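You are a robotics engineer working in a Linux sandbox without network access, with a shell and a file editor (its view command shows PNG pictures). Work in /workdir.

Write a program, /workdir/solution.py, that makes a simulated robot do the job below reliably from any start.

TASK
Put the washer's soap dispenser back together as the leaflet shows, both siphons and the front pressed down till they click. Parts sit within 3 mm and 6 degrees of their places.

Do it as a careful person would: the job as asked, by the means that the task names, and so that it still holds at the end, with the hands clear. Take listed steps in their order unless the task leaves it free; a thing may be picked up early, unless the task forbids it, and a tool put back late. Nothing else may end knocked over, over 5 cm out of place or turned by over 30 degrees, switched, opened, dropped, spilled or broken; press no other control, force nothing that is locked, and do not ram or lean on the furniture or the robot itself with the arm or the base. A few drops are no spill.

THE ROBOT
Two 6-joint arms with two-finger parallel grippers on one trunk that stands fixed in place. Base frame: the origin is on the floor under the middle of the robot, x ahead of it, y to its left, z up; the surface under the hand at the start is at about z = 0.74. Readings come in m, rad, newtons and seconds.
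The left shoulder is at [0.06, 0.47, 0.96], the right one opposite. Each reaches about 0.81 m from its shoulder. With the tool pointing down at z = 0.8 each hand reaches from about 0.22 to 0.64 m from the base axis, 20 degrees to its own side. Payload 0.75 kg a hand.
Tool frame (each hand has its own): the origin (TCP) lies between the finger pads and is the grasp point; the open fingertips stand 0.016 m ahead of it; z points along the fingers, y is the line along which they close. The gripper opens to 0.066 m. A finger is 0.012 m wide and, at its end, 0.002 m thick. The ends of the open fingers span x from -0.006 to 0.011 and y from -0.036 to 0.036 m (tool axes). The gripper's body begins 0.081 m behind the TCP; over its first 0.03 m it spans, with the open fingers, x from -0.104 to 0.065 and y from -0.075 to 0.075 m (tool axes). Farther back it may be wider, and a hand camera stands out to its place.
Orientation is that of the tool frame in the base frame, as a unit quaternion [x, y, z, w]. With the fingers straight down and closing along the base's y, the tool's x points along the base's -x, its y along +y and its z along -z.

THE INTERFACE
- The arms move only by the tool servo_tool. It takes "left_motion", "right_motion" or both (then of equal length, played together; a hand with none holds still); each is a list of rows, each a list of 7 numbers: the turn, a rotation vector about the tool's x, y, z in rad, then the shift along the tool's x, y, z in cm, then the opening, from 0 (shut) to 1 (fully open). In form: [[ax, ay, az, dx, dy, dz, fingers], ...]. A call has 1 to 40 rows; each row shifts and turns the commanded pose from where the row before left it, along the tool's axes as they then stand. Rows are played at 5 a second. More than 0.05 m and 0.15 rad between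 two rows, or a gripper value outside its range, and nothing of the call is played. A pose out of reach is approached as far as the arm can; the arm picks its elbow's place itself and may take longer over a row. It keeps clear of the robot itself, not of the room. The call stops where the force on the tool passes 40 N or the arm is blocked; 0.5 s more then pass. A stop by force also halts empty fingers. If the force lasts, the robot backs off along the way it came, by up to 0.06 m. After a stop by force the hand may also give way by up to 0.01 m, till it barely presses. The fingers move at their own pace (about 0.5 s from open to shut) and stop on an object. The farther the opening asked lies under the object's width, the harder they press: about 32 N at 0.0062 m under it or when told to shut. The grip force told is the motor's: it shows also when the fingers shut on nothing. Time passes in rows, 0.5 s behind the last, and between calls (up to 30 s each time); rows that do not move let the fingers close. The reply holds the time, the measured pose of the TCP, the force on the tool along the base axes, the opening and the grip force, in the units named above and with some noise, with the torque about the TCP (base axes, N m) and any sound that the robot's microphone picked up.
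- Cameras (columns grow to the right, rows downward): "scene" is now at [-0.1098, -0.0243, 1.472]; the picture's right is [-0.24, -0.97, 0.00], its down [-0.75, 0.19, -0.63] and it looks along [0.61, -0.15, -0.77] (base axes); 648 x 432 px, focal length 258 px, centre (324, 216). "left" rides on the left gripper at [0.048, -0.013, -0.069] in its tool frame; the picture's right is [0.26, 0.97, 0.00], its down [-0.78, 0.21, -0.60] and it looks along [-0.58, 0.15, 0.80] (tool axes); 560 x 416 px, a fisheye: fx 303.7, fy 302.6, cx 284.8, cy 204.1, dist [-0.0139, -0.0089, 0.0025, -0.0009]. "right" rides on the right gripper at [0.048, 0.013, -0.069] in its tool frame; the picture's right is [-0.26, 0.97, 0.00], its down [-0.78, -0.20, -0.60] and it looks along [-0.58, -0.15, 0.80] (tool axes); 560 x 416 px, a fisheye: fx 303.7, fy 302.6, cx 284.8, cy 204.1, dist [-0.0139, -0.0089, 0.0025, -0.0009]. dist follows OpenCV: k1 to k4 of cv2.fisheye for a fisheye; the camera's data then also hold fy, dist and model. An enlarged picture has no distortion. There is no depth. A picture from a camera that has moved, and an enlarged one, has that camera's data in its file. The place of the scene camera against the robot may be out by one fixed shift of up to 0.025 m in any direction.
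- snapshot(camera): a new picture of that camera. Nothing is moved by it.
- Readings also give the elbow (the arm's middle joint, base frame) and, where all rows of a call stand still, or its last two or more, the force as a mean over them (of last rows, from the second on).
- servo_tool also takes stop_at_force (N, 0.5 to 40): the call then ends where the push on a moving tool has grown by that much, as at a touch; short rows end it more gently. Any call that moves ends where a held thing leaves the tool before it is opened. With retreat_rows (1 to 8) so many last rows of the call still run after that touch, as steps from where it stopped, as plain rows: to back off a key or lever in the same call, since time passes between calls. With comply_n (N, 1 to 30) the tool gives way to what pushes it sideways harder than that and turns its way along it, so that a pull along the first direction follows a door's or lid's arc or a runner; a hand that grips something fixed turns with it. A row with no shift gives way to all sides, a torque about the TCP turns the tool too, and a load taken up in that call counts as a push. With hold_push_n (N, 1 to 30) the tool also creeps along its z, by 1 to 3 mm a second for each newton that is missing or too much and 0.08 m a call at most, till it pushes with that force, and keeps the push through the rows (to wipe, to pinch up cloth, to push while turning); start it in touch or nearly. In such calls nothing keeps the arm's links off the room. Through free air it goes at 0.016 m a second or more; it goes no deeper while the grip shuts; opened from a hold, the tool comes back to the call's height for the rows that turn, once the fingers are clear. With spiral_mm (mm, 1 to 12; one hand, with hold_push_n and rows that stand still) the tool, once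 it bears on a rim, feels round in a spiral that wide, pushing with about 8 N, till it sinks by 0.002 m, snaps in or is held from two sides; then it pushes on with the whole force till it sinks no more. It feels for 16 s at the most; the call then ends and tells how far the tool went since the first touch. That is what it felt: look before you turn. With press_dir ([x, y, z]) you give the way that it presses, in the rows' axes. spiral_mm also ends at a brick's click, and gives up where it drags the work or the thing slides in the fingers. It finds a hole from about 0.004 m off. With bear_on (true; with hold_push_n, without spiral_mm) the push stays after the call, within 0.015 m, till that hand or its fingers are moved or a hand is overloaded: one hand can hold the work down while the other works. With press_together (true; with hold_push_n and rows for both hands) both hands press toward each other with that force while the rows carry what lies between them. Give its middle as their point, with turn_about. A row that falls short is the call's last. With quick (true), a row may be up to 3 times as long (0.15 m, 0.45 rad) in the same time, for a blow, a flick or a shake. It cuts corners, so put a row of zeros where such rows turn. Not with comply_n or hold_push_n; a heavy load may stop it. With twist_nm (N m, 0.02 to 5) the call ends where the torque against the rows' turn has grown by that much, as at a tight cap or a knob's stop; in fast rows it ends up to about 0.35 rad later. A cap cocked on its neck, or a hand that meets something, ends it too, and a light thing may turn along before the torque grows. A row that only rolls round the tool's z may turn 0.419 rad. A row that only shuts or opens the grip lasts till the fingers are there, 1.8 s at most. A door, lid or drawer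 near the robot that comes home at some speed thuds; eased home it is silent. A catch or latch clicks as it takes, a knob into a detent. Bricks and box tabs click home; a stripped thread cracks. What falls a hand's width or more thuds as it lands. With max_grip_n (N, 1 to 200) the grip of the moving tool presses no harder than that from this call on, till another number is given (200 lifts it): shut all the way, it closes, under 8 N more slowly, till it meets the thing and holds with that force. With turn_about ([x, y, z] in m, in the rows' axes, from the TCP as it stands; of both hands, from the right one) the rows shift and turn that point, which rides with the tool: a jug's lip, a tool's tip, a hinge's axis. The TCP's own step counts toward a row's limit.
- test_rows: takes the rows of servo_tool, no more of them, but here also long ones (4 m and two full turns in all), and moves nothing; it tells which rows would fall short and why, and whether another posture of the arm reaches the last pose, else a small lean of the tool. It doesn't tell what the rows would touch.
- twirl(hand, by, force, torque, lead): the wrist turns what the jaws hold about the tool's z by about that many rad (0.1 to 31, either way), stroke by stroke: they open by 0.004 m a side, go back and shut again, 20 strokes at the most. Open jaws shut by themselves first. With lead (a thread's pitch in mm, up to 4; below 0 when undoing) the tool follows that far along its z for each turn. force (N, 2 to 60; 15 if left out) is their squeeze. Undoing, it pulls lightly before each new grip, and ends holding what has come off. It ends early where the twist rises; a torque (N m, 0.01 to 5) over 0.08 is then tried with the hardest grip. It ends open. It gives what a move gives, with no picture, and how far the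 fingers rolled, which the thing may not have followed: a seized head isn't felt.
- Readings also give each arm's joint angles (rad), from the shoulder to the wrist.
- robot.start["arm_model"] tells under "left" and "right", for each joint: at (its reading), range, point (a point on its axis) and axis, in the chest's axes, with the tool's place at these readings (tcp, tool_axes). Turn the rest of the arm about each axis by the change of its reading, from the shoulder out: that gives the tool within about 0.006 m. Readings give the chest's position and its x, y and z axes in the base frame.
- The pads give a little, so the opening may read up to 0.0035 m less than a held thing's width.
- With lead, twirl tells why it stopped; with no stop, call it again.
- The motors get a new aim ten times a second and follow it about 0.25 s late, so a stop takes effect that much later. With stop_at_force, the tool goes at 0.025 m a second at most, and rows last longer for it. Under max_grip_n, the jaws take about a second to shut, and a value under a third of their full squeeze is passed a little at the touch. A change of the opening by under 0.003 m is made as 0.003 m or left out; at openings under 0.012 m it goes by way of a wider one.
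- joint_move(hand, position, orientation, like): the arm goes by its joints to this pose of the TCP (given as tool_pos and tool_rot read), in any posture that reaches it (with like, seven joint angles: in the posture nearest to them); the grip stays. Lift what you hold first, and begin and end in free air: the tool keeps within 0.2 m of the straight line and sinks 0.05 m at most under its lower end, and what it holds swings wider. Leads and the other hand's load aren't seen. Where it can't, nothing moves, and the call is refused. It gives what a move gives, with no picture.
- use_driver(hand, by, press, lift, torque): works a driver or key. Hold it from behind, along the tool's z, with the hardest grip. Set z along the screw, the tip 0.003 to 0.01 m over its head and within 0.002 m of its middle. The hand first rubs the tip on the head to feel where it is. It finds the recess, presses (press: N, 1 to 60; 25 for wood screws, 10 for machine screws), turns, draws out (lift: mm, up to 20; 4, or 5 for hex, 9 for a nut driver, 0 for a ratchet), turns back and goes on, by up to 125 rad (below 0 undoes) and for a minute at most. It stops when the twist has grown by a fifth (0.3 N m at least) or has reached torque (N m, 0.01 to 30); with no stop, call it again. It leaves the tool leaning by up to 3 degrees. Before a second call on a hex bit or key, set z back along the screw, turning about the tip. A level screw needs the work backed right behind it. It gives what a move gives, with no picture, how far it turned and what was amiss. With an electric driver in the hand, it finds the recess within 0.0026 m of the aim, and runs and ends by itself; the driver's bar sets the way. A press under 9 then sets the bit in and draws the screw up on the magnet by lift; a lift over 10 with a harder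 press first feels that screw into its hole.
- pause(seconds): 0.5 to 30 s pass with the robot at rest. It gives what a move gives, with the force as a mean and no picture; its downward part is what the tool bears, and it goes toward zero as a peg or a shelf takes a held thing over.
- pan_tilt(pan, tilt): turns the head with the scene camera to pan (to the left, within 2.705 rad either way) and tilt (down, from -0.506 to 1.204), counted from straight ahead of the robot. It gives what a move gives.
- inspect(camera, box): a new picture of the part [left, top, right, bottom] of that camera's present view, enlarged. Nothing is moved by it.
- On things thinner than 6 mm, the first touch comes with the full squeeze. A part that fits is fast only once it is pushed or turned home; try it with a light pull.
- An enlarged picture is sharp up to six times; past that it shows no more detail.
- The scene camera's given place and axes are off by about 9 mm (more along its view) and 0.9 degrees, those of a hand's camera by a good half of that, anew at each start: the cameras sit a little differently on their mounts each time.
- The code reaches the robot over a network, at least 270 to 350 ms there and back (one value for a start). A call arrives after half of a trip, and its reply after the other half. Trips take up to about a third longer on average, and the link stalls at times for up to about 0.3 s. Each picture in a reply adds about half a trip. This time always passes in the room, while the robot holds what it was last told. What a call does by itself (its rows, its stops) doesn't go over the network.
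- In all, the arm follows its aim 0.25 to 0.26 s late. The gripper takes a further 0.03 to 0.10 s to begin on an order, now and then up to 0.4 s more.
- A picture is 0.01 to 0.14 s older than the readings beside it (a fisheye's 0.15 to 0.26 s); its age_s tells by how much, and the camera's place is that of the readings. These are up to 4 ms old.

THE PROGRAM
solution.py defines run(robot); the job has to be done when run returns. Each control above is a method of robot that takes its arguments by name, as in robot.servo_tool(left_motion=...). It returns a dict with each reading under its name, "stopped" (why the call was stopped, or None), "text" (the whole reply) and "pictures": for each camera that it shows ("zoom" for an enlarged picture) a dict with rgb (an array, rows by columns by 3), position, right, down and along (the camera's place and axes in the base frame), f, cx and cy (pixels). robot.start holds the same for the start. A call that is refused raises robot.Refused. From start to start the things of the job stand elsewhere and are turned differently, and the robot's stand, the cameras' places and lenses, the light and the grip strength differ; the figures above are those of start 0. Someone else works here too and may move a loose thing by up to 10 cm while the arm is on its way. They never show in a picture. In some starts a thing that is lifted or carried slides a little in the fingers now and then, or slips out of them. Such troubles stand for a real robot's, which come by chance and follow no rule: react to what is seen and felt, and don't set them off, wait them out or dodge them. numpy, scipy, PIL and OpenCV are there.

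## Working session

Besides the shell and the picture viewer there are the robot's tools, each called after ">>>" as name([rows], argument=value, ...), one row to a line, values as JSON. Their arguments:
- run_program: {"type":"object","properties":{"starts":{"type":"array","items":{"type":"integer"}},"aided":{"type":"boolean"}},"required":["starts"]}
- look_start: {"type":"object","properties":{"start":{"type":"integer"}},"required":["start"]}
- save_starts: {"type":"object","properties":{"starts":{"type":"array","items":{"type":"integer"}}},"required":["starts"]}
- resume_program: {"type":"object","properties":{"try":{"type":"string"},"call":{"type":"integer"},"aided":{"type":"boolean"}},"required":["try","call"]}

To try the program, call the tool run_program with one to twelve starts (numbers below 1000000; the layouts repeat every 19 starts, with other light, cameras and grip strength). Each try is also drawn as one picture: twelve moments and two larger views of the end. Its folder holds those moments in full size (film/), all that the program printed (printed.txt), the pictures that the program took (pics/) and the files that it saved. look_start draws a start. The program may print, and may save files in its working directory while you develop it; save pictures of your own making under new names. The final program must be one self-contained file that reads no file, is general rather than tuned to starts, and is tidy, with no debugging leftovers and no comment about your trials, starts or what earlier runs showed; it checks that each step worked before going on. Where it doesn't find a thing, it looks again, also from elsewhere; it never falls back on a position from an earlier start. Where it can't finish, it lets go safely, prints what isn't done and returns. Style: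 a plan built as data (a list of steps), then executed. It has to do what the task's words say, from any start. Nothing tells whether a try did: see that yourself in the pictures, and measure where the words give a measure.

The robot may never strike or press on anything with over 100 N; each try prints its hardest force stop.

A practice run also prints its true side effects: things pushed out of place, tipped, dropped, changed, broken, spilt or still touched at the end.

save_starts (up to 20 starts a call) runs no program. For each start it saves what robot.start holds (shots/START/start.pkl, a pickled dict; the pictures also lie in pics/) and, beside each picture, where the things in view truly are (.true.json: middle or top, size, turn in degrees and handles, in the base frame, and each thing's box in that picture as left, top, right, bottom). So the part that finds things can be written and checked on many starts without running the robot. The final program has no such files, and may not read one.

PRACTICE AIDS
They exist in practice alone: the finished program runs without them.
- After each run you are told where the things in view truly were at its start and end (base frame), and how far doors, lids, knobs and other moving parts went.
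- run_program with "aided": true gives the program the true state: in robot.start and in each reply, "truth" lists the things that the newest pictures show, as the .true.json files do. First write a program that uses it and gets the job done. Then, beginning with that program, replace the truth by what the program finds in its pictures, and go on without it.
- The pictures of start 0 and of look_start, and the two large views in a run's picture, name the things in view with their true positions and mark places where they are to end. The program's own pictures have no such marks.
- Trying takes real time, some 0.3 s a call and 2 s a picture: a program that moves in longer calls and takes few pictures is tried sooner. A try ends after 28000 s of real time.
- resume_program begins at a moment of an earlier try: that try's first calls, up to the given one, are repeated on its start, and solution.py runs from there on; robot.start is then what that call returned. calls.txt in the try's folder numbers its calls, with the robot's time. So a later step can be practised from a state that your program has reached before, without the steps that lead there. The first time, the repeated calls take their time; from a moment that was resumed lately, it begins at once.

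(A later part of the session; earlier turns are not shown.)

```bash
cd /workdir; cat dev/p3_view.py
```

```text
# ---------------------------------------------------------------- pictures

def tint(rgb, colour):
    """How strongly each pixel has the colour, on a scale on which a clear edge is a step of about 0.3."""
    r, g, b = np.moveaxis(np.log(rgb + 12), -1, 0)
    if colour == "white":
        return 1.5 * b
    if colour == "black":
        return -.1 * (r + g + b)
    if colour == "yellow":
        return .5 * (r + g) - b
    if colour == "green":
        return g - .7 * r - .3 * b
    return .7 * (b - r)


class View:
    """An enlarged (undistorted) picture, with the camera's pose as it was read."""

    def __init__(self, picture):
        self.rgb = np.asarray(picture["rgb"], np.float32)
        self.f, self.centre = picture["f"], np.array([picture["cx"], picture["cy"]]) - .5
        self.size = np.array(self.rgb.shape[1::-1])
        self.camera = camera_pose(picture)
        self.hidden = (self.rgb.max(2) == 0).astype(np.uint8)
        self._layers = {}

    def project(self, points):
        return self.f * points[..., :2] / np.maximum(points[..., 2:], 1e-3) + self.centre

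    def ray(self, pixel):
        return np.append((np.asarray(pixel) - self.centre) / self.f, 1)

    def layers(self, colour, blur):
        """Tint and brightness, smoothed."""
        if (colour, blur) not in self._layers:
            rgb = cv2.GaussianBlur(self.rgb, (0, 0), blur)
            self._layers[colour, blur] = np.dstack([tint(rgb, colour), np.log(rgb.mean(2) + 12)])
        return self._layers[colour, blur]

    def free(self, pixels, margin):
        """Whether each pixel is in the picture and not behind the fingers."""
        if "room" not in self._layers:
            room = np.pad(1 - self.hidden[1:-1, 1:-1], 1)
            self._layers["room"] = cv2.distanceTransform(room, cv2.DIST_L2, 3)
        u, v = np.clip(np.rint(pixels), 0, self.size - 1).astype(int).T
        return self._layers["room"][v, u] > margin

    def edges(self, shape, T, others=(), every=1, margin=3):
        """The shape's edge points in view at pose T (camera frame): place, pixel, normal and whether it has a sign."""
        place, tangent, inward, signed = shape.edges(inv(T)[:3, 3], every)
        place, tangent, inward = apply(T, place), tangent @ T[:3, :3].T, inward @ T[:3, :3].T
        pixel = self.project(place)
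        along = self.project(place + MM * tangent) - pixel
        normal = unit(along) @ [[0, 1], [-1, 0]]
        normal *= np.where(((self.project(place + MM * inward) - pixel) * normal).sum(1) < 0, -1, 1)[:, None]
        keep = (place[:, 2] > .02) & (np.linalg.norm(along, axis=1) * place[:, 2] > .25 * MM * self.f)
        if margin is not None:
            keep &= self.free(pixel, margin)
        for other, at in others:
            back = inv(at)
            keep[keep] = ~other.blocks(apply(back, place[keep]), back[:3, 3], .5 * MM)
        return place[keep], pixel[keep], normal[keep], signed[keep]

    def profiles(self, colour, pixel, normal, signed, blur, reach):
        """Edge strength (0 to 1) and its peaks' offsets, along each normal."""
        offsets = np.arange(-reach - 2, reach + 3) * blur * .8
        tangent = normal @ [[0, -1], [1, 0]]
        total = 0
        for slide in (-2.5 * blur, 0, 2.5 * blur):
            at = (pixel + slide * tangent)[:, None] + offsets[:, None] * normal[:, None]
            total = total + cv2.remap(self.layers(colour, blur), at.astype(np.float32), None, cv2.INTER_LINEAR,
                                      borderMode=cv2.BORDER_REPLICATE) / 3
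        slope = total[:, 2:] - total[:, :-2]
        rise = np.where(signed[:, None], slope[..., 0], np.abs(slope[..., 1]))
        left, mid, right = rise[:, :-2], rise[:, 1:-1], rise[:, 2:]
        peak = (mid > left) & (mid >= right) & (mid > 0)
        where = offsets[2:-2] + .4 * blur * np.where(peak, (left - right) / np.minimum(left - 2 * mid + right, -1e-9), 0)
        return peak * mid ** 2 / (mid ** 2 + np.where(signed, .08, .05)[:, None] ** 2), where

    def jacobian(self, place, normal, origin):
        """How far each edge point moves along its normal, for a shift and a turn about the origin."""
        slope = np.c_[normal, -(normal * place[:, :2]).sum(1) / place[:, 2]] * self.f / place[:, 2:]
        return np.c_[slope, np.cross(place - origin, slope)]

    def fit(self, shape, start, belief=None, others=(), blurs=(3, 2, 1.2, 1.2)):
        """Move the shape from its start pose onto the picture's edges. Belief is an information matrix about the start."""
        belief = spread(20 * MM, 8 * DEG) if belief is None else belief
        T = start
        for blur in blurs:
            place, pixel, normal, signed = self.edges(shape, T, others, margin=2 * blur + 1)
            if len(place) < 12:
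                return Fit(start, 0.0, 0, belief * 0)
            strength, where = self.profiles(shape.colour, pixel, normal, signed, blur, 7)
            J, so_far, d = self.jacobian(place, normal, T[:3, 3]), gap(start, T), np.zeros(6)
            for width in blur * np.array([2.5, 2, 1.5, 1.1, .8, .6, .6]):
                w = strength * np.exp(-.5 * ((where - (J @ d)[:, None]) / width) ** 2)
                w *= np.where(signed, 1, .5)[:, None] / (w.sum(1, keepdims=True) + .25) / (3 * width) ** 2
                known = J.T @ (J * w.sum(1)[:, None])
                d = np.linalg.solve(known + belief, J.T @ (w * where).sum(1) - belief @ so_far)
            T = nudge(T, d)
        hit = (strength * np.exp(-.5 * ((where - (J @ d)[:, None]) / blur) ** 2)).max(1)
        return Fit(T, np.average(hit, weights=np.where(signed, 1, .3)), len(hit), known)

    def search(self, shape, guesses, reach, others=(), keep=3, cell=4):
        """The best few of the guessed poses, each slid across the picture by up to reach (m)."""
        maps, pad = self._edge_maps(shape.colour, cell)
        found = []
        for T in guesses:
            place, pixel, normal, signed = self.edges(shape, T, others, every=3, margin=None)
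            middle = apply(T, shape.middle)
            n = int(min(pad // 2, reach * self.f / middle[2] / cell + 1))
            spot = np.rint((pixel + .5) / cell - .5).astype(int) + pad
            inside = ((spot >= n) & (spot < np.array(maps.shape[:0:-1]) - n)).all(1)
            if inside.sum() < 8:
                continue
            turn = np.rint(np.arctan2(normal[:, 1], normal[:, 0]) / (np.pi / 8)).astype(int)
            score = np.zeros((2 * n + 1, 2 * n + 1), np.float32)
            for (u, v), layer in zip(spot[inside], np.where(signed, turn % 16, 16 + turn % 8)[inside]):
                score += maps[layer, v - n:v + n + 1, u - n:u + n + 1]
            score /= np.sqrt(inside.sum())
            for _ in range(2):
                v, u = np.unravel_index(score.argmax(), score.shape)
                shift = np.array([u - n, v - n, 0]) * cell * middle[2] / self.f
                found.append((score[v, u], nudge(T, shift)))
                score[max(v - 2, 0):v + 3, max(u - 2, 0):u + 3] = -np.inf
        found.sort(key=lambda item: -item[0])
        return [T for _, T in found[:keep]]

    def _edge_maps(self, colour, cell):
        """Coarse maps of edge strength: 16 signed directions of the tint, 8 unsigned ones of the brightness."""
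        if (colour, "maps", cell) not in self._layers:
            layers = self.layers(colour, .5 * cell)
            dx, dy = (cv2.Sobel(layers, cv2.CV_32F, *order)[::2, ::2] * cell / 10 for order in ((1, 0), (0, 1)))
            size, angle = np.hypot(dx, dy), np.arctan2(dy, dx)
            hidden = cv2.dilate(self.hidden, np.ones((2 * cell + 1,) * 2, np.uint8))[::2, ::2] > 0
            maps, pad = [], 240 // cell * 2
            for k in range(24):
                layer, period, scale, weight = (0, 1, .08, 1) if k < 16 else (1, 2, .05, .3)
                aligned = np.exp(-(wrap(period * (angle[..., layer] - k % 16 * np.pi / 8)) / period / .4) ** 2)
                strength = aligned * size[..., layer] ** 2 / (size[..., layer] ** 2 + scale ** 2)
                strength = weight * np.where(hidden, 0, strength - .15).astype(np.float32)
                maps.append(np.pad(cv2.resize(strength, tuple(self.size // cell), interpolation=cv2.INTER_AREA), pad))
            self._layers[colour, "maps", cell] = np.array(maps), pad
        return self._layers[colour, "maps", cell]


class Fit:
    """A fitted pose, the share of its edge points that lie on edges, their number, and the information matrix."""

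    def __init__(self, T, quality, count, known):
        self.T, self.quality, self.count, self.known = T, quality, count, known

    @property
    def merit(self):
        return (self.quality - .2) * np.sqrt(self.count)


def spread(shift, turn):
    """The information matrix of a pose known to about that shift and turn."""
    return np.diag(np.r_[np.ones(3) / shift, np.ones(3) / turn] ** 2)


def camera_pose(picture):
    T = np.eye(4)
    T[:3, :3] = Rotation.from_matrix(np.column_stack([picture[k] for k in ("right", "down", "along")])).as_matrix()
    T[:3, 3] = picture["position"]
    return T
```

```bash
cd /workdir; cat dev/p4_chain.py dev/p5_arm.py; cat dev/lib.py; cat dev/t1.py dev/t3m.py dev/t7.py
```

```text
# ---------------------------------------------------------------- arm kinematics

class Chain:
    """Forward and inverse kinematics of one arm, over the six joints that move."""

    def __init__(self, model, chest):
        self.used = [i for i, (low, high) in enumerate(model["range"]) if high > low]
        self.zero, self.limits, points, axes = (np.array(model[k])[self.used] for k in ("at", "range", "point", "axis"))
        self.points, self.axes = apply(chest, points), unit(axes @ chest[:3, :3].T)
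        self.tool = chest @ pose(model["tcp"], Rotation.from_matrix(np.transpose(model["tool_axes"])).as_rotvec())
        self.shoulder = self.points[1]

    def forward(self, q):
        """The tool's pose and its Jacobian (shift of the TCP, then turn)."""
        turns = Rotation.from_rotvec(self.axes * (q - self.zero)[:, None]).as_matrix()
        R, shift, points, axes = np.eye(3), np.zeros(3), [], []
        for turn, point, axis in zip(turns, self.points, self.axes):
            points.append(R @ point + shift)
            axes.append(R @ axis)
            R = R @ turn
            shift = points[-1] - R @ point
        T = np.eye(4)
        T[:3, :3], T[:3, 3] = R @ self.tool[:3, :3], R @ self.tool[:3, 3] + shift
        return T, np.vstack([np.cross(axes, T[:3, 3] - points).T, np.transpose(axes)])

    def inverse(self, T, q):
        """The joint angles near q that reach T, or None."""
        for _ in range(40):
            now, J = self.forward(q)
            miss = gap(now, T)
            if np.abs(miss).max() < 1e-5:
                return q
            step = J.T @ np.linalg.solve(J @ J.T + 1e-6 * np.eye(6), miss)
            q = q + step * min(1, .3 / np.abs(step).max())
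        return None


# ---------------------------------------------------------------- one arm

class Trouble(Exception):
    """A step did not work."""


class Arm:
    """Moves one soft arm to true poses, and looks through its hand's camera."""

    BAND = np.array([2.7, 10.5, 7.8, 1.7, 1.3, 4.7]) * 1e-3     # rad that a joint stays behind, by its friction
    STIFFNESS = np.array([43, 265, 227, 10, 37, 10.])           # N m / rad
    FULL_WIDTH = 0.066
    LEAST_BEND = 0.42                                           # rad at the elbow; straighter is out of reach

    def __init__(self, robot, side):
        start = robot.start
        self.robot, self.side = robot, side
        self.chain = Chain(start["arm_model"][side], pose(start["chest position"], rotvec(np.transpose(start["chest axes"]))))
        self.q, self.sounds = self.chain.zero, []
        self._note(start)
        self.aim = self.read.copy()
        self.ahead, self.behind = self.BAND.copy(), -self.BAND
        self.opening = self.width / self.FULL_WIDTH
        self.bias = np.zeros(6)
        self.lens = start["pictures"][side]
        self.mount = inv(self.read) @ camera_pose(self.lens)
        self.eye = self.mount

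    @property
    def tool(self):
        """The true pose of the tool, as far as it is known."""
        return nudge(self.read, self.bias)

    def _note(self, reply):
        self.read = pose(reply[self.side + "_tool_pos"], Rotation.from_quat(reply[self.side + "_tool_rot"]).as_rotvec())
        self.width = reply[self.side + "_width"]
        q = np.array(reply[self.side + "_joint angles"])[self.chain.used]
        fine = self.chain.inverse(self.read, q)
        self.q = q if fine is None else fine

    def joints(self, T, near=None):
        """The joint angles for a true pose, or None where it is out of reach."""
        q = self.chain.inverse(nudge(T, -self.bias), self.q if near is None else near)
        if q is None or q[2] < self.LEAST_BEND or (np.abs(q - self.chain.limits.mean(1)) > np.diff(self.chain.limits)[:, 0] / 2 - .06).any():
            return None
        return q

    def path(self, goal, speed=.1, start=None, q=None):
        """Joint angles row by row along a straight line, turning whichever way the wrist allows; or None."""
        start, first = self.tool if start is None else start, self.q if q is None else q
        swing = yaw_of(goal @ inv(start))
        for yaw in (swing, swing - 2 * np.pi * np.sign(swing)):
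            lean = rotvec(flat(0, 0, 0, -yaw) @ goal @ inv(start))
            shift = goal[:3, 3] - start[:3, 3]
            count = int(max(np.linalg.norm(shift) / (.2 * speed), (abs(yaw) + np.linalg.norm(lean)) / min(.11, 2 * speed))) + 1
            rows = [first]
            for s in np.arange(1, count + 1) / count:
                rows.append(self.joints(nudge(nudge(start, np.r_[s * shift, s * lean]), np.r_[0, 0, 0, 0, 0, s * yaw]), rows[-1]))
                if rows[-1] is None:
                    break
            else:
                return rows
        return None

    def _play(self, aims, **options):
        """Command the joint aims, one a row. Returns why the robot stopped, if it did."""
        rows = []
        for goal in (self.chain.forward(q)[0] for q in aims):
            d = gap(self.aim, goal)
            parts = int(max(np.linalg.norm(d[:3]) / .045, np.linalg.norm(d[3:]) / .14)) + 1
            for _ in range(parts):
                shift, turn = d.reshape(2, 3) @ self.aim[:3, :3] / parts
                rows.append([*turn, *(100 * shift), self.opening])
                self.aim = nudge(self.aim, d / parts)
        for at in range(0, len(rows), 40):
            reply = self.robot.servo_tool(**{self.side + "_motion": np.array(rows[at:at + 40]).tolist()}, **options)
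            self._note(reply)
            self.sounds += [line for line in reply["text"].splitlines() if "click" in line.lower()]
            if reply["stopped"]:
                self.aim = self.chain.forward(self.q + (self.ahead + self.behind) / 2)[0]
                return reply["stopped"]
        return None

    def move(self, goal, speed=.1, free=True):
        """Go straight to a true pose, leading each joint by its friction. In free air, learn that lead."""
        rows = self.path(goal, speed)
        if rows is None:
            raise Trouble("the %s hand cannot reach there" % self.side)
        rows = np.array(rows)
        middle, half = (self.ahead + self.behind) / 2, (self.ahead - self.behind) / 2
        way = np.diff(rows, axis=0)
        way = np.clip(way * len(way) / 4e-4, -1, 1)
        aims = list(rows[1:] + middle + half * way)
        stopped = self._play([rows[0] + middle + half * way[0]] + aims + [aims[-1]] * 3 + [rows[-1] + middle])
        if stopped:
            raise Trouble("the %s hand was stopped: %s" % (self.side, stopped))
        if free:
            miss = rows[-1] - self.q
            far = np.abs(rows[-1] - rows[0]).max() > .03
            self.ahead = self.ahead + miss * ((way[-1] > .5) | far)
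            self.behind = self.behind + miss * ((way[-1] < -.5) | far)
            middle, half = (self.ahead + self.behind) / 2, np.clip((self.ahead - self.behind) / 2, .6 * self.BAND, 1.4 * self.BAND)
            self.ahead, self.behind = middle + half, middle - half

    def settle(self, goal, within=.4 * MM, speed=.1, point=(0, 0, .03)):
        """Move, and correct until the point (tool frame) is that near its goal."""
        for _ in range(5):
            self.move(goal, speed)
            if np.linalg.norm(apply(self.tool, point) - apply(goal, point)) < within and np.linalg.norm(gap(self.tool, goal)[3:]) < 15 * within:
                return
import os,pickle
D=os.path.dirname(os.path.abspath(__file__))
for _f in ('p1_geom','p2_shape','p3_view','p4_chain'): exec(compile(open(f'{D}/{_f}.py').read(),_f,'exec'))
def draw(v,items,s=1.0,gain=None,txt=''):
    im=v.rgb[:,:,::-1]; im=np.clip(im*(gain or 235/np.percentile(im,99)),0,255).astype('u1')
    im=cv2.resize(im,None,fx=s,fy=s,interpolation=cv2.INTER_CUBIC)
    for it in items:
        pl,px,n,sg=v.edges(it[0],it[1],it[2] if len(it)>2 else ())
        for p,g in zip(px,sg): cv2.circle(im,tuple(np.rint(((p+.5)*s-.5)*16).astype(int)),int(16*.9),(0,0,255) if g else (255,0,255),-1,cv2.LINE_AA,4)
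    cv2.putText(im,txt,(5,16),0,.5,(0,0,0),3);cv2.putText(im,txt,(5,16),0,.5,(255,255,255),1)
    return im
def sheet(ims,out,cols=4):
    h=max(i.shape[0] for i in ims);w=max(i.shape[1] for i in ims)
    ims=[np.pad(i,((0,h-i.shape[0]),(0,w-i.shape[1]),(0,0))) for i in ims]
    while len(ims)%cols: ims.append(ims[0]*0)
    cv2.imwrite(out,np.vstack([np.hstack(ims[i:i+cols]) for i in range(0,len(ims),cols)]))
np.set_printoptions(precision=2,suppress=True,linewidth=170)
def fmt(d): return f'{d[:3]*1e3} mm {d[3:]/DEG} deg'
def rd(r,h): return pose(r[h+'_tool_pos'],Rotation.from_quat(r[h+'_tool_rot']).as_rotvec())
def unfish(c,f=450,n=560):
    u,v=np.meshgrid(np.arange(n),np.arange(n)); x=(u+.5-n/2)/f; y=(v+.5-n/2)/f; r=np.hypot(x,y); t=np.arctan(r); k=c['dist']; td=t*(1+k[0]*t**2+k[1]*t**4+k[2]*t**6+k[3]*t**8)
    im=cv2.remap(c['rgb'],(c['cx']-.5+c['f']*td*x/r).astype('f4'),(c['cy']-.5+c['fy']*td*y/r).astype('f4'),cv2.INTER_CUBIC)
    return {**c,'rgb':im,'f':f,'cx':n/2,'cy':n/2}
from lib import *
import time
L=pickle.load(open('../runs/004_start0/log.pkl','rb'))
def tray(W=60,w=2.5,c1=-30,c2=40,m=4,fl=2.5,rz=44,rt=4,rx0=-125,rx1=110,s0=-22,sg=7,st=1.5,sh=46,sd=4,p1=5,p2=82,py=31.4,pr=4,ph=38,r=.4,H=50):
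    B=[(-125,125,-W,W,0,fl,r),(-125,125,W-w,W,fl,H,r),(-125,125,-W,-W+w,fl,H,r),(-125,-125+w,-W+w,W-w,fl,H,r),(125-w,125,-W+w,W-w,fl,H,r),
       (-125+w,125-w,m-w/2,m+w/2,fl,H,r),(c1-w/2,c1+w/2,m+w/2,W-w,fl,H,r),(c2-w/2,c2+w/2,m+w/2,W-w,fl,H,r),
       (rx0,rx1,W,64,rz-rt,rz,r),(rx0,rx1,-64,-W,rz-rt,rz,r)]
    for x in (s0-sg/2-st,s0+sg/2):
        B+=[(x,x+st,-W+w,-W+w+sd,fl,sh,.2),(x,x+st,m-w/2-sd,m-w/2,fl,sh,.2)]
    return Shape('white',B,[(p1,py,pr,fl,ph),(p2,py,pr,fl,ph)],step=3)
def mk(l):
    v=View(l['pic'])
    if l['cam']!='scene':
        dark=(cv2.GaussianBlur(v.rgb.max(2),(0,0),1.5)<52).astype('u1'); dark=cv2.morphologyEx(dark,cv2.MORPH_OPEN,np.ones((9,9),'u1'))
        v.hidden|=cv2.dilate(dark,np.ones((5,5),'u1'))
    return v
if __name__=='__main__':
    S=tray(); print(len(S.point))
    T0=flat(.447,.073,.74,-164*DEG); ims=[];res={}
    for i,l in enumerate(L):
        if l['tag']!='tray': continue
        t=time.time(); v=mk(l)
        if i%3==0 or i==52:
            G=[inv(v.camera)@nudge(T0,np.array([0,0,dz,0,0,a*DEG])) for a in range(-6,7,2) for dz in(-.008,0,.008)]
            C=v.search(S,G,.03,keep=4)
        else: C=[prev]
        F=max((v.fit(S,c,blurs=(4,3,2,1.2,1.2)) for c in C),key=lambda f:f.merit); prev=F.T;res[i]=F.T
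        cam=T0@inv(F.T)
        tool=pose(l['read']['left_tool_pos'],Rotation.from_quat(l['read']['left_tool_rot']).as_rotvec())
        print(i,'%.2f'%F.quality,F.count,fmt(gap(tool,cam@inv(v.camera)@tool)),'%.2fs'%(time.time()-t))
        if i%3==0 or i in(13,52,1,22): ims.append(draw(v,[(S,F.T)],.85,txt=str(i)))
    sheet(ims,'/tmp/a.png'); pickle.dump(res,open('/tmp/trayfits.pkl','wb'))
from bundle import *
from t1 import tray,mk,L
import inspect
def defaults(f): return {k:v.default for k,v in inspect.signature(f).parameters.items()}
def siphon(col,a=24,b=24,pz=40,pt=2.5,tl=14,tt=3,H=56,tr=8,r=.4,r2=.9):
    return Shape(col,[(-a,a,-b,b,pz-pt,pz,r),(-tl,tl,-tt,tt,pz,H,r2)],[(0,0,tr,0,pz-pt)],step=1.5)
def green(a=24,b=24,pz=40,pt=2.5,tl=14,tt=3,H=56,tr=8,r=.4,r2=.9): return siphon('green',a,b,pz,pt,tl,tt,H,tr,r,r2)
def blue(a=31,b=24,pz=40,pt=2.5,tl=14,tt=3,H=56,tr=8,r=.4,r2=.9): return siphon('blue',a,b,pz,pt,tl,tt,H,tr,r,r2)
def insert(a=43.5,b=24.5,h=44,w=2.5,bt=3,bz=40,bh=44,tl=14,tt=3,H=64,r=.8,r2=.9,fl=3,tap=1):
    return Shape('yellow',[(-a+tap,a-tap,-b+tap,b-tap,0,fl+3,2.5),(-a,a,b-w,b,fl+3,h,r),(-a,a,-b,-b+w,fl+3,h,r),(-a,-a+w,-b+w,b-w,fl+3,h,r),(a-w,a,-b+w,b-w,fl+3,h,r),
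      (-bt,bt,-b+w,b-w,bz,bh,r),(-tt,tt,-tl,tl,bh,H,r2)],step=2,corner=6)
def divider(t=2,b=29,h=44,tl=14,tt=3,H=64,r=.5,r2=.9):
    return Shape('blue',[(-t,t,-b,b,0,h,r),(-tt,tt,-tl,tl,h,H,r2)],step=1.5)
def front(x0=-5,x1=13,b=80,H=79.5,r=3,hy=40,hw=12,hz0=32,hz1=54,ht=4,hx=-13,lt=3):
    B=[(x0,x1,-b,b,0,H,r)]
    for s in(-1,1): B+=[(hx,x0,s*hy-hw,s*hy+hw,hz1-ht,hz1,.5),(hx,hx+lt,s*hy-hw,s*hy+hw,hz0,hz1-ht,.5)]
    return Shape('white',B,step=2.5)
truth=dict(insert=(0.448,-0.154,-97),green=(0.364,-0.247,76),blue=(0.442,-0.257,-172),divider=(0.429,-0.348,-82),front=(0.439,-0.422,-82))
from lib import *
D={'left':[],'right':[]}
for s in range(19):
    d=pickle.load(open(f'../shots/{s}/start.pkl','rb')); o=''
    for h in D:
        v=View(unfish(d['pictures'][h])); T=inv(v.camera)@rd(d,h); S=Fingers(d[h+'_width'])
        C=v.search(S,[nudge(T,np.array([0,0,z])) for z in np.arange(-.012,.0121,.004)],.016,keep=4)
        F=max((v.fit(S,c,spread(.005,.3*DEG),blurs=(4,3,2,1.2)) for c in C),key=lambda f:f.merit)
        e=inv(T)@F.T; g=np.r_[e[:3,3]*1e3,rotvec(e)/DEG]; o+=f' {F.quality:.2f} {g} f={d["pictures"][h]["f"]}'
        if F.quality>.6: D[h].append(g)
    if s<8: print(s,o)
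for h in D: print(h,len(D[h]),np.mean(D[h],0),np.std(D[h],0),np.abs(D[h]).max(0))
```

View /workdir/start0/pics/000_scene.png

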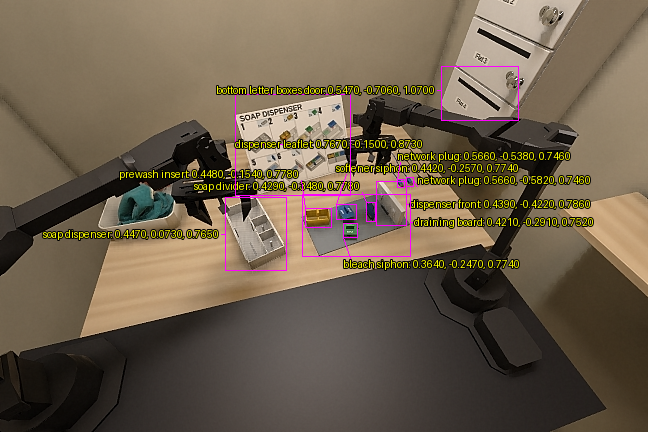

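```bash
cd /workdir; ls runs/002_start0/pics runs/003_start0/pics | head -60; ls runs/004_start0 runs/004_start0/pics | head -30; cat shots/0/pics/*scene.true.json | head -80; ls shots/0 shots/0/pics; cat runs/007_start3/printed.txt | tail -40
```

```text
runs/002_start0/pics:
000_left.json
000_left.png
000_right.json
000_right.png
000_scene.json
000_scene.png
001_zoom.json
001_zoom.png
002_zoom.json
002_zoom.png
003_zoom.json
003_zoom.png
004_zoom.json
004_zoom.png
005_zoom.json
005_zoom.png
006_zoom.json
006_zoom.png
007_zoom.json
007_zoom.png
008_zoom.json
008_zoom.png

runs/003_start0/pics:
000_left.json
000_left.png
000_right.json
000_right.png
000_scene.json
000_scene.png
059_right.json
059_right.png
060_zoom.json
060_zoom.png
061_zoom.json
061_zoom.png
062_zoom.json
062_zoom.png
runs/004_start0:
calls.txt
film
film.png
log.pkl
pics
printed.txt
solution.py

runs/004_start0/pics:
000_left.json
000_left.png
000_right.json
000_right.png
000_scene.json
000_scene.png
002_zoom.json
002_zoom.png
003_zoom.json
003_zoom.png
004_zoom.json
004_zoom.png
007_zoom.json
007_zoom.png
008_zoom.json
008_zoom.png
009_zoom.json
009_zoom.png
011_zoom.json
011_zoom.png
{"time_s": 0.0, "things": [{"name": "soap dispenser", "centre": [0.447, 0.073, 0.765], "size": [0.25, 0.128, 0.05], "yaw": -164.0, "tilt": 0, "foot_top_z": [0.74, 0.79], "box": [225, 197, 286, 270]}, {"name": "soap divider", "centre": [0.429, -0.348, 0.778], "size": [0.006, 0.058, 0.064], "yaw": -82.0, "tilt": 0, "foot_top_z": [0.746, 0.81], "box": [366, 202, 375, 221]}, {"name": "prewash insert", "centre": [0.448, -0.154, 0.778], "size": [0.087, 0.049, 0.064], "yaw": -97.0, "tilt": 0, "foot_top_z": [0.746, 0.81], "box": [305, 208, 331, 227]}, {"name": "bleach siphon", "centre": [0.364, -0.247, 0.774], "size": [0.048, 0.048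, 0.056], "yaw": 76.0, "tilt": 0, "foot_top_z": [0.746, 0.802], "box": [343, 223, 357, 237]}, {"name": "softener siphon", "centre": [0.442, -0.257, 0.774], "size": [0.062, 0.048, 0.056], "yaw": -172.0, "tilt": 0, "foot_top_z": [0.746, 0.802], "box": [336, 204, 356, 219]}, {"name": "dispenser front", "centre": [0.439, -0.422, 0.786], "size": [0.026, 0.16, 0.08], "yaw": -82.0, "tilt": 0, "foot_top_z": [0.746, 0.825], "box": [376, 181, 406, 225]}, {"name": "draining board", "centre": [0.421, -0.291, 0.752], "size": [0.36, 0.18, 0.024], "yaw": -82.0, "tilt": 0, "foot_top_z": [0.74, 0.764], "box": [302, 194, 410, 256]}, {"name": "network plug", "centre": [0.566, -0.538, 0.746], "size": [0.015, 0.013, 0.048], "yaw": 90.0, "tilt": 90, "foot_top_z": [0.74, 0.753], "box": [397, 179, 404, 187]}, {"name": "dispenser leaflet", "centre": [0.767, -0.15, 0.873], "size": [0.42, 0.193, 0.265], "yaw": -81.0, "tilt": 0, "foot_top_z": [0.74, 1.005], "box": [235, 94, 350, 195]}, {"name": "network plug", "centre": [0.566, -0.582, 0.746], "size": [0.015, 0.013, 0.048], "yaw": 90.0, "tilt": 90, "foot_top_z": [0.74, 0.753], "box": [406, 177, 413, 186]}, {"name": "bottom letter boxes door", "centre": [0.547, -0.706, 1.07], "handles": [[0.43, -0.676, 1.058]], "moves": "turns", "axis": [0.0, 0.0, -1.0], "pivot": [0.698, -0.7, 1.07], "now": 0.0, "shut_open": [0.0, 105.0], "box": [441, 66, 518, 120]}, {"name": "power plug", "centre": [0.568, -0.638, 0.745], "size": [0.011, 0.011, 0.045], "yaw": 90.0, "tilt": 90, "foot_top_z": [0.74, 0.751]}]}shots/0:
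pics
start.pkl

shots/0/pics:
000_left.json
000_left.png
000_left.true.json
000_right.json
000_right.png
000_right.true.json
000_scene.json
000_scene.png
000_scene.true.json
s [-1.32  1.33  1.3 ] [0.17 0.03 0.04] [ -1.76 -11.07   7.91  -0.23  -4.32  -2.66] [ 3.44 12.27  6.17  1.02  0.78  2.87]
 s [-1.52 -1.17 -2.9 ] [-0.67  0.33  0.19] [ -2.44 -13.35   8.81   1.58  -4.32  -3.59] [ 3.78 10.    7.08  1.02  0.78  3.81]
  s [-0.32 -0.07 -2.5 ] [-0.24 -0.03 -0.06] [ -3.19 -14.81   7.87   3.46  -3.02  -4.96] [ 3.78 11.46  6.14  2.38  0.78  5.18]
pause [-1.12 -0.67 -2.2 ] [-0.32  0.36  0.03] [ -3.19 -14.81   7.87   3.46  -3.02  -4.96] [ 3.78 11.46  6.14  2.38  0.78  5.18]
dz [0.08 1.13 1.5 ] [0.33 0.03 0.03] [ -3.06 -14.78   9.55   1.08  -2.83  -3.88] [ 3.65 11.49  7.82  1.02  0.78  4.09]
dz [-1.82 -2.07  1.4 ] [-0.08  0.29  0.01] [-2.73 -9.76  2.78  1.08 -3.37 -3.13] [ 3.78 14.7   4.68  1.02  1.32  3.34]
dz [ 0.58  0.23 -2.3 ] [-0.26  0.14 -0.1 ] [ -2.57 -17.75  11.22   3.65  -8.08  -7.32] [ 3.78 14.7   4.68  1.02  1.32  3.34]
dz [-1.32 -0.97 -0.7 ] [-0.    0.17  0.15] [ -2.34 -13.46   0.92  -0.63  -5.05  -2.31] [ 3.78 14.7   4.68  1.02  1.32  3.34]
base [0.3 3.2 4.9] [ 1.26 -0.69  0.  ] [ -2.14   1.41  -1.11 -16.59   2.97   5.76] [ 3.78 14.7   4.68  1.02  1.32  3.34]
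base [-0.9 -2.  -5.3] [-0.69  0.8  -0.11] [ -2.14  -5.72  -1.41 -14.27   1.4    4.35] [3.78 7.57 4.98 1.02 0.78 2.82]
base [ 0.2 -0.5 -0.9] [0.   0.11 0.  ] [ -1.14  -6.88  -1.52 -14.81   1.79   5.61] [3.78 8.74 5.09 1.02 0.78 2.82]
s [-0.1  -1.87  0.46] [-0.11  0.23 -0.3 ] [  1.09  -6.4   -1.31 -14.9   -1.13   5.26] [3.78 9.23 4.89 1.12 0.78 2.82]
 s [-0.1  -1.17  0.56] [ 0.    0.   -0.07] [  2.46  -5.02  -2.17 -14.9   -1.65   6.  ] [ 3.78 10.61  4.68  1.12  1.3   2.82]
  s [ 0.2  -0.07  0.66] [ 0.   -0.23  0.04] [  2.17  -3.67  -2.79 -14.9   -0.61   5.56] [ 3.5  11.96  5.3   1.12  0.78  2.82]
s [0.93 0.81 1.96] [ 0.26 -0.35  0.08] [  2.11  -1.65  -1.86 -15.54   0.18   6.46] [3.56 9.94 6.24 1.02 0.78 3.72]
 s [-0.77 -0.79 -0.84] [-0.2   0.11  0.07] [  2.11  -1.8   -3.27 -14.3    0.07   6.36] [3.56 9.78 4.83 1.02 0.78 3.63]
  s [ 0.33  0.11 -0.34] [ 0.14 -0.12 -0.04] [  2.53  -1.72  -4.06 -15.02   2.29   6.81] [3.14 9.7  5.62 1.02 0.78 3.18]
s [-1.55  0.45 -1.01] [-0.2   0.14  0.07] [  0.42  -1.96  -5.67 -13.88   2.27   4.78] [3.78 9.46 7.23 1.02 0.78 5.21]
 s [ 0.15 -0.05  0.69] [-0.09 -0.09  0.07] [ -0.01  -1.35  -5.19 -12.67   2.27   4.41] [3.78 8.85 6.75 2.23 0.78 5.58]
  s [-0.85 -0.05 -0.91] [0.14 0.25 0.19] [  0.67  -1.76  -6.37 -15.08   2.51   7.91] [3.1  8.44 5.57 1.02 0.78 2.82]
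s [ 0.42 -1.18  0.35] [-0.17 -0.02 -0.2 ] [  1.61  -1.56  -6.   -13.52   1.34   6.4 ] [3.78 8.64 5.2  1.02 0.78 2.82]
 s [ 0.32  0.22 -0.35] [-0.06 -0.13  0.03] [  1.03  -1.97  -6.1  -12.41   2.6    5.56] [3.2  8.23 5.1  2.13 0.78 3.66]
  s [0.42 0.82 0.05] [ 0.17 -0.13 -0.08] [  0.76  -2.05  -5.89 -13.31   4.17   5.01] [3.47 8.3  4.89 1.23 1.82 4.21]
s [1.19 0.83 0.37] [-0.08  0.07 -0.04] [  0.35  -4.37  -1.97 -12.97   4.17   4.12] [ 3.78 10.62  8.81  1.58  1.82  5.11]
 s [-1.01 -0.27  0.07] [-0.2   0.19 -0.04] [ -0.36  -4.15  -2.14 -12.15   1.86   2.68] [ 3.78 10.41  8.63  2.38  1.82  6.55]
  s [-0.11  0.03  0.37] [ 0.04 -0.15 -0.15] [ -0.66  -2.97  -3.08 -11.74   2.95   0.83] [ 3.78 11.59  9.57  2.38  0.78  6.58]
s [ 0.23 -0.7   0.02] [-0.05  0.11 -0.03] [  0.38  -3.36  -3.08 -11.84   1.74   1.66] [ 3.78 11.2   9.57  2.28  1.82  6.58]
 s [-0.27 -0.9   0.02] [-0.05  0.11 -0.03] [  1.34  -2.97  -3.59 -11.84   0.83   2.39] [ 3.78 10.82  9.06  2.28  1.82  6.58]
  s [ 1.03  0.8  -0.48] [ 0.07 -0.01 -0.03] [  1.32  -5.02  -1.64 -11.84   1.27   2.37] [3.76 8.76 7.12 2.28 1.38 6.56]
s [-0.78  2.45  0.03] [ 0.09 -0.01  0.32] [ -1.85  -5.43  -1.04 -12.54   1.53   2.33] [3.78 9.16 7.72 1.58 1.12 6.58]
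 s [-1.38 -0.35  0.53] [ 0.09 -0.01  0.2 ] [ -1.98  -2.74  -3.73 -13.26   1.99   2.33] [3.78 6.48 5.04 2.3  1.58 6.58]
  s [-1.08 -1.05  0.53] [-0.03 -0.01  0.09] [ -1.55  -0.22  -6.18 -12.96   1.91   3.39] [3.35 9.   7.49 2.   1.5  6.58]
s [ 0.73 -1.36 -0.55] [ 0.1   0.04 -0.3 ] [  1.08  -0.63  -6.66 -14.01   2.87   3.96] [3.78 8.59 7.97 2.38 1.82 6.58]
 s [ 1.83 -0.26  0.65] [ 0.1  -0.3  -0.18] [  2.31  -0.69  -5.33 -13.43   4.31   3.33] [3.78 8.65 6.64 1.8  1.82 5.95]
  s [-0.17 -0.16 -0.45] [-0.02 -0.07  0.16] [  2.15  -0.69  -6.52 -12.93   5.74   4.34] [3.62 8.65 5.46 2.31 1.82 4.95]
pause [ 0.03  0.04 -0.35] [-0.02 -0.07  0.16] [  2.15  -0.69  -6.52 -12.93   5.74   4.34] [3.62 8.65 5.46 2.31 1.82 4.95]
dz [-0.17 -0.06  1.25] [-0.13  0.16  0.05] [  1.91  -0.36  -4.56 -12.5    1.69   4.31] [3.78 8.98 7.42 2.38 1.82 4.91]
dz [-0.67  0.14 -0.45] [0.1  0.16 0.05] [  2.23  -0.64  -5.95 -15.82   1.74   7.29] [3.78 8.98 7.42 2.38 1.82 4.91]
dz [1.03 0.24 0.25] [-0.02 -0.3  -0.07] [  1.48  -0.48  -5.16 -12.34   5.24   3.29] [3.78 8.98 7.42 2.38 1.82 4.91]
dz [-1.17 -0.26 -0.05] [-0.02  0.16  0.16] [  1.14   1.27  -7.81 -13.5    3.56   6.36] [3.78 8.98 7.42 2.38 1.82 4.91]
```

```bash
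cd /workdir; cat mont.py; cat solution.py | tail -40; cat dev/bundle.py; ls pics
```

```text
import sys
from PIL import Image
def mont(files,out,cols=2,scale=1):
    ims=[Image.open(f).convert('RGB') for f in files]
    if scale!=1: ims=[i.resize((int(i.width*scale),int(i.height*scale)),Image.LANCZOS) for i in ims]
    w=max(i.width for i in ims);h=max(i.height for i in ims)
    rows=(len(ims)+cols-1)//cols
    im=Image.new('RGB',(w*cols,h*rows))
    for k,i in enumerate(ims): im.paste(i,(w*(k%cols),h*(k//cols)))
    im.save(out)
if __name__=='__main__':
    mont(sys.argv[4:],sys.argv[1],int(sys.argv[2]),float(sys.argv[3]))
        if rows is None:
            raise Trouble("the %s hand cannot reach there" % self.side)
        rows = np.array(rows)
        middle, half = (self.ahead + self.behind) / 2, (self.ahead - self.behind) / 2
        way = np.diff(rows, axis=0)
        way = np.clip(way * len(way) / 4e-4, -1, 1)
        aims = list(rows[1:] + middle + half * way)
        stopped = self._play([rows[0] + middle + half * way[0]] + aims + [aims[-1]] * 3 + [rows[-1] + middle])
        if stopped:
            raise Trouble("the %s hand was stopped: %s" % (self.side, stopped))
        if free:
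            miss = rows[-1] - self.q
            far = np.abs(rows[-1] - rows[0]).max() > .03
            self.ahead = self.ahead + miss * ((way[-1] > .5) | far)
            self.behind = self.behind + miss * ((way[-1] < -.5) | far)
            middle, half = (self.ahead + self.behind) / 2, np.clip((self.ahead - self.behind) / 2, .6 * self.BAND, 1.4 * self.BAND)
            self.ahead, self.behind = middle + half, middle - half

    def settle(self, goal, within=.4 * MM, speed=.1, point=(0, 0, .03)):
        """Move, and correct until the point (tool frame) is that near its goal."""
        for _ in range(5):
            self.move(goal, speed)
            if np.linalg.norm(apply(self.tool, point) - apply(goal, point)) < within and np.linalg.norm(gap(self.tool, goal)[3:]) < 15 * within:
                return
def down(p,yaw,pitch=0): return flat(*p,yaw*DEG)@np.diag([-1.,1,-1,1])@pose(turn=(0,pitch*DEG,0))
np.set_printoptions(precision=2,suppress=True,linewidth=170)
def run(robot):
    L,R=Arm(robot,'left'),Arm(robot,'right')
    L.move(down([.42,.33,1.02],0))
    rng=np.random.default_rng(0)
    def rep(tag,T):
        d=gap(T,R.tool); print(tag,d[:3]*1e3,d[3:]/DEG,(R.ahead+R.behind)*500,(R.ahead-R.behind)*500)
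    for base in(down([.38,0.05,.9],90,-25),down([.38,-.3,.9],0)):
        for k in range(3): R.move(base); rep('base',base)
        for i in range(8):
            T=nudge(base,np.r_[rng.normal(size=3)*.0015,rng.normal(size=3)*.005])
            for k in range(3): R.move(T); rep(' '*k+'s',T)
        R._note(robot.pause(seconds=5)); rep('pause',T)
        for dz in(-.01,-.02,-.04,0):
            R.move(lifted(T,dz),.02); rep('dz',lifted(T,dz))
from lib import *
def bundle(make,P,free,views,Ts,iters=6,blurs=(3,2,2,1.5,1.2,1.2,1.2,1.2)):
    """views: list of (View, others)"""
    P=dict(P)
    for it in range(iters):
        S=make(**P); Sp=[make(**{**P,k:P[k]+1e-4}) for k in free]
        H=np.eye(len(free))/1.5**2; g=np.zeros(len(free)); blur=blurs[it]; qs=[]
        for i,v in enumerate(views):
            F=v.fit(S,Ts[i],blurs=(blur,1.2)); T=Ts[i]=F.T; qs.append(F.quality)
            pl,px,n,sg=v.edges(S,T,margin=2*blur+1)
            from scipy.spatial import cKDTree
            B=[]
            for S2 in Sp:
                pl2,px2,_,_=v.edges(S2,T,margin=2*blur+1)
                dd,j=cKDTree(pl2).query(pl)
                B.append(np.where(dd<1e-6,((px2[j]-px)*n).sum(1)/1e-4,0))
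            B=np.array(B).T
            st,wh=v.profiles(S.colour,px,n,sg,blur,7)
            w=st*np.exp(-.5*(wh/(blur*1.6))**2); w*=np.where(sg,1,.5)[:,None]/(w.sum(1,keepdims=True)+.25)/4
            W=w.sum(1); r=(w*wh).sum(1)
            J=v.jacobian(pl,n,T[:3,3]); A=np.linalg.inv(J.T@(J*W[:,None])+spread(.02,.1)); C=B.T@(J*W[:,None])
            H+=B.T@(B*W[:,None])-C@A@C.T; g+=B.T@r-C@A@(J.T@r)
        d=np.linalg.solve(H,g)
        for k,x in zip(free,d): P[k]+=x*(1.4 if it<iters-2 else 1)
    sd=np.sqrt(np.diag(np.linalg.inv(H)))
    print('q %.3f'%np.mean(qs),' '.join(f'{k}={P[k]:.2f}({s:.2f})' for k,s in zip(free,sd)))
    return P
```

```bash
cd /workdir; python3 mont.py /tmp/a.png 2 1 runs/002_start0/pics/00[1-6]_zoom.png
```

```text
(no output)
```

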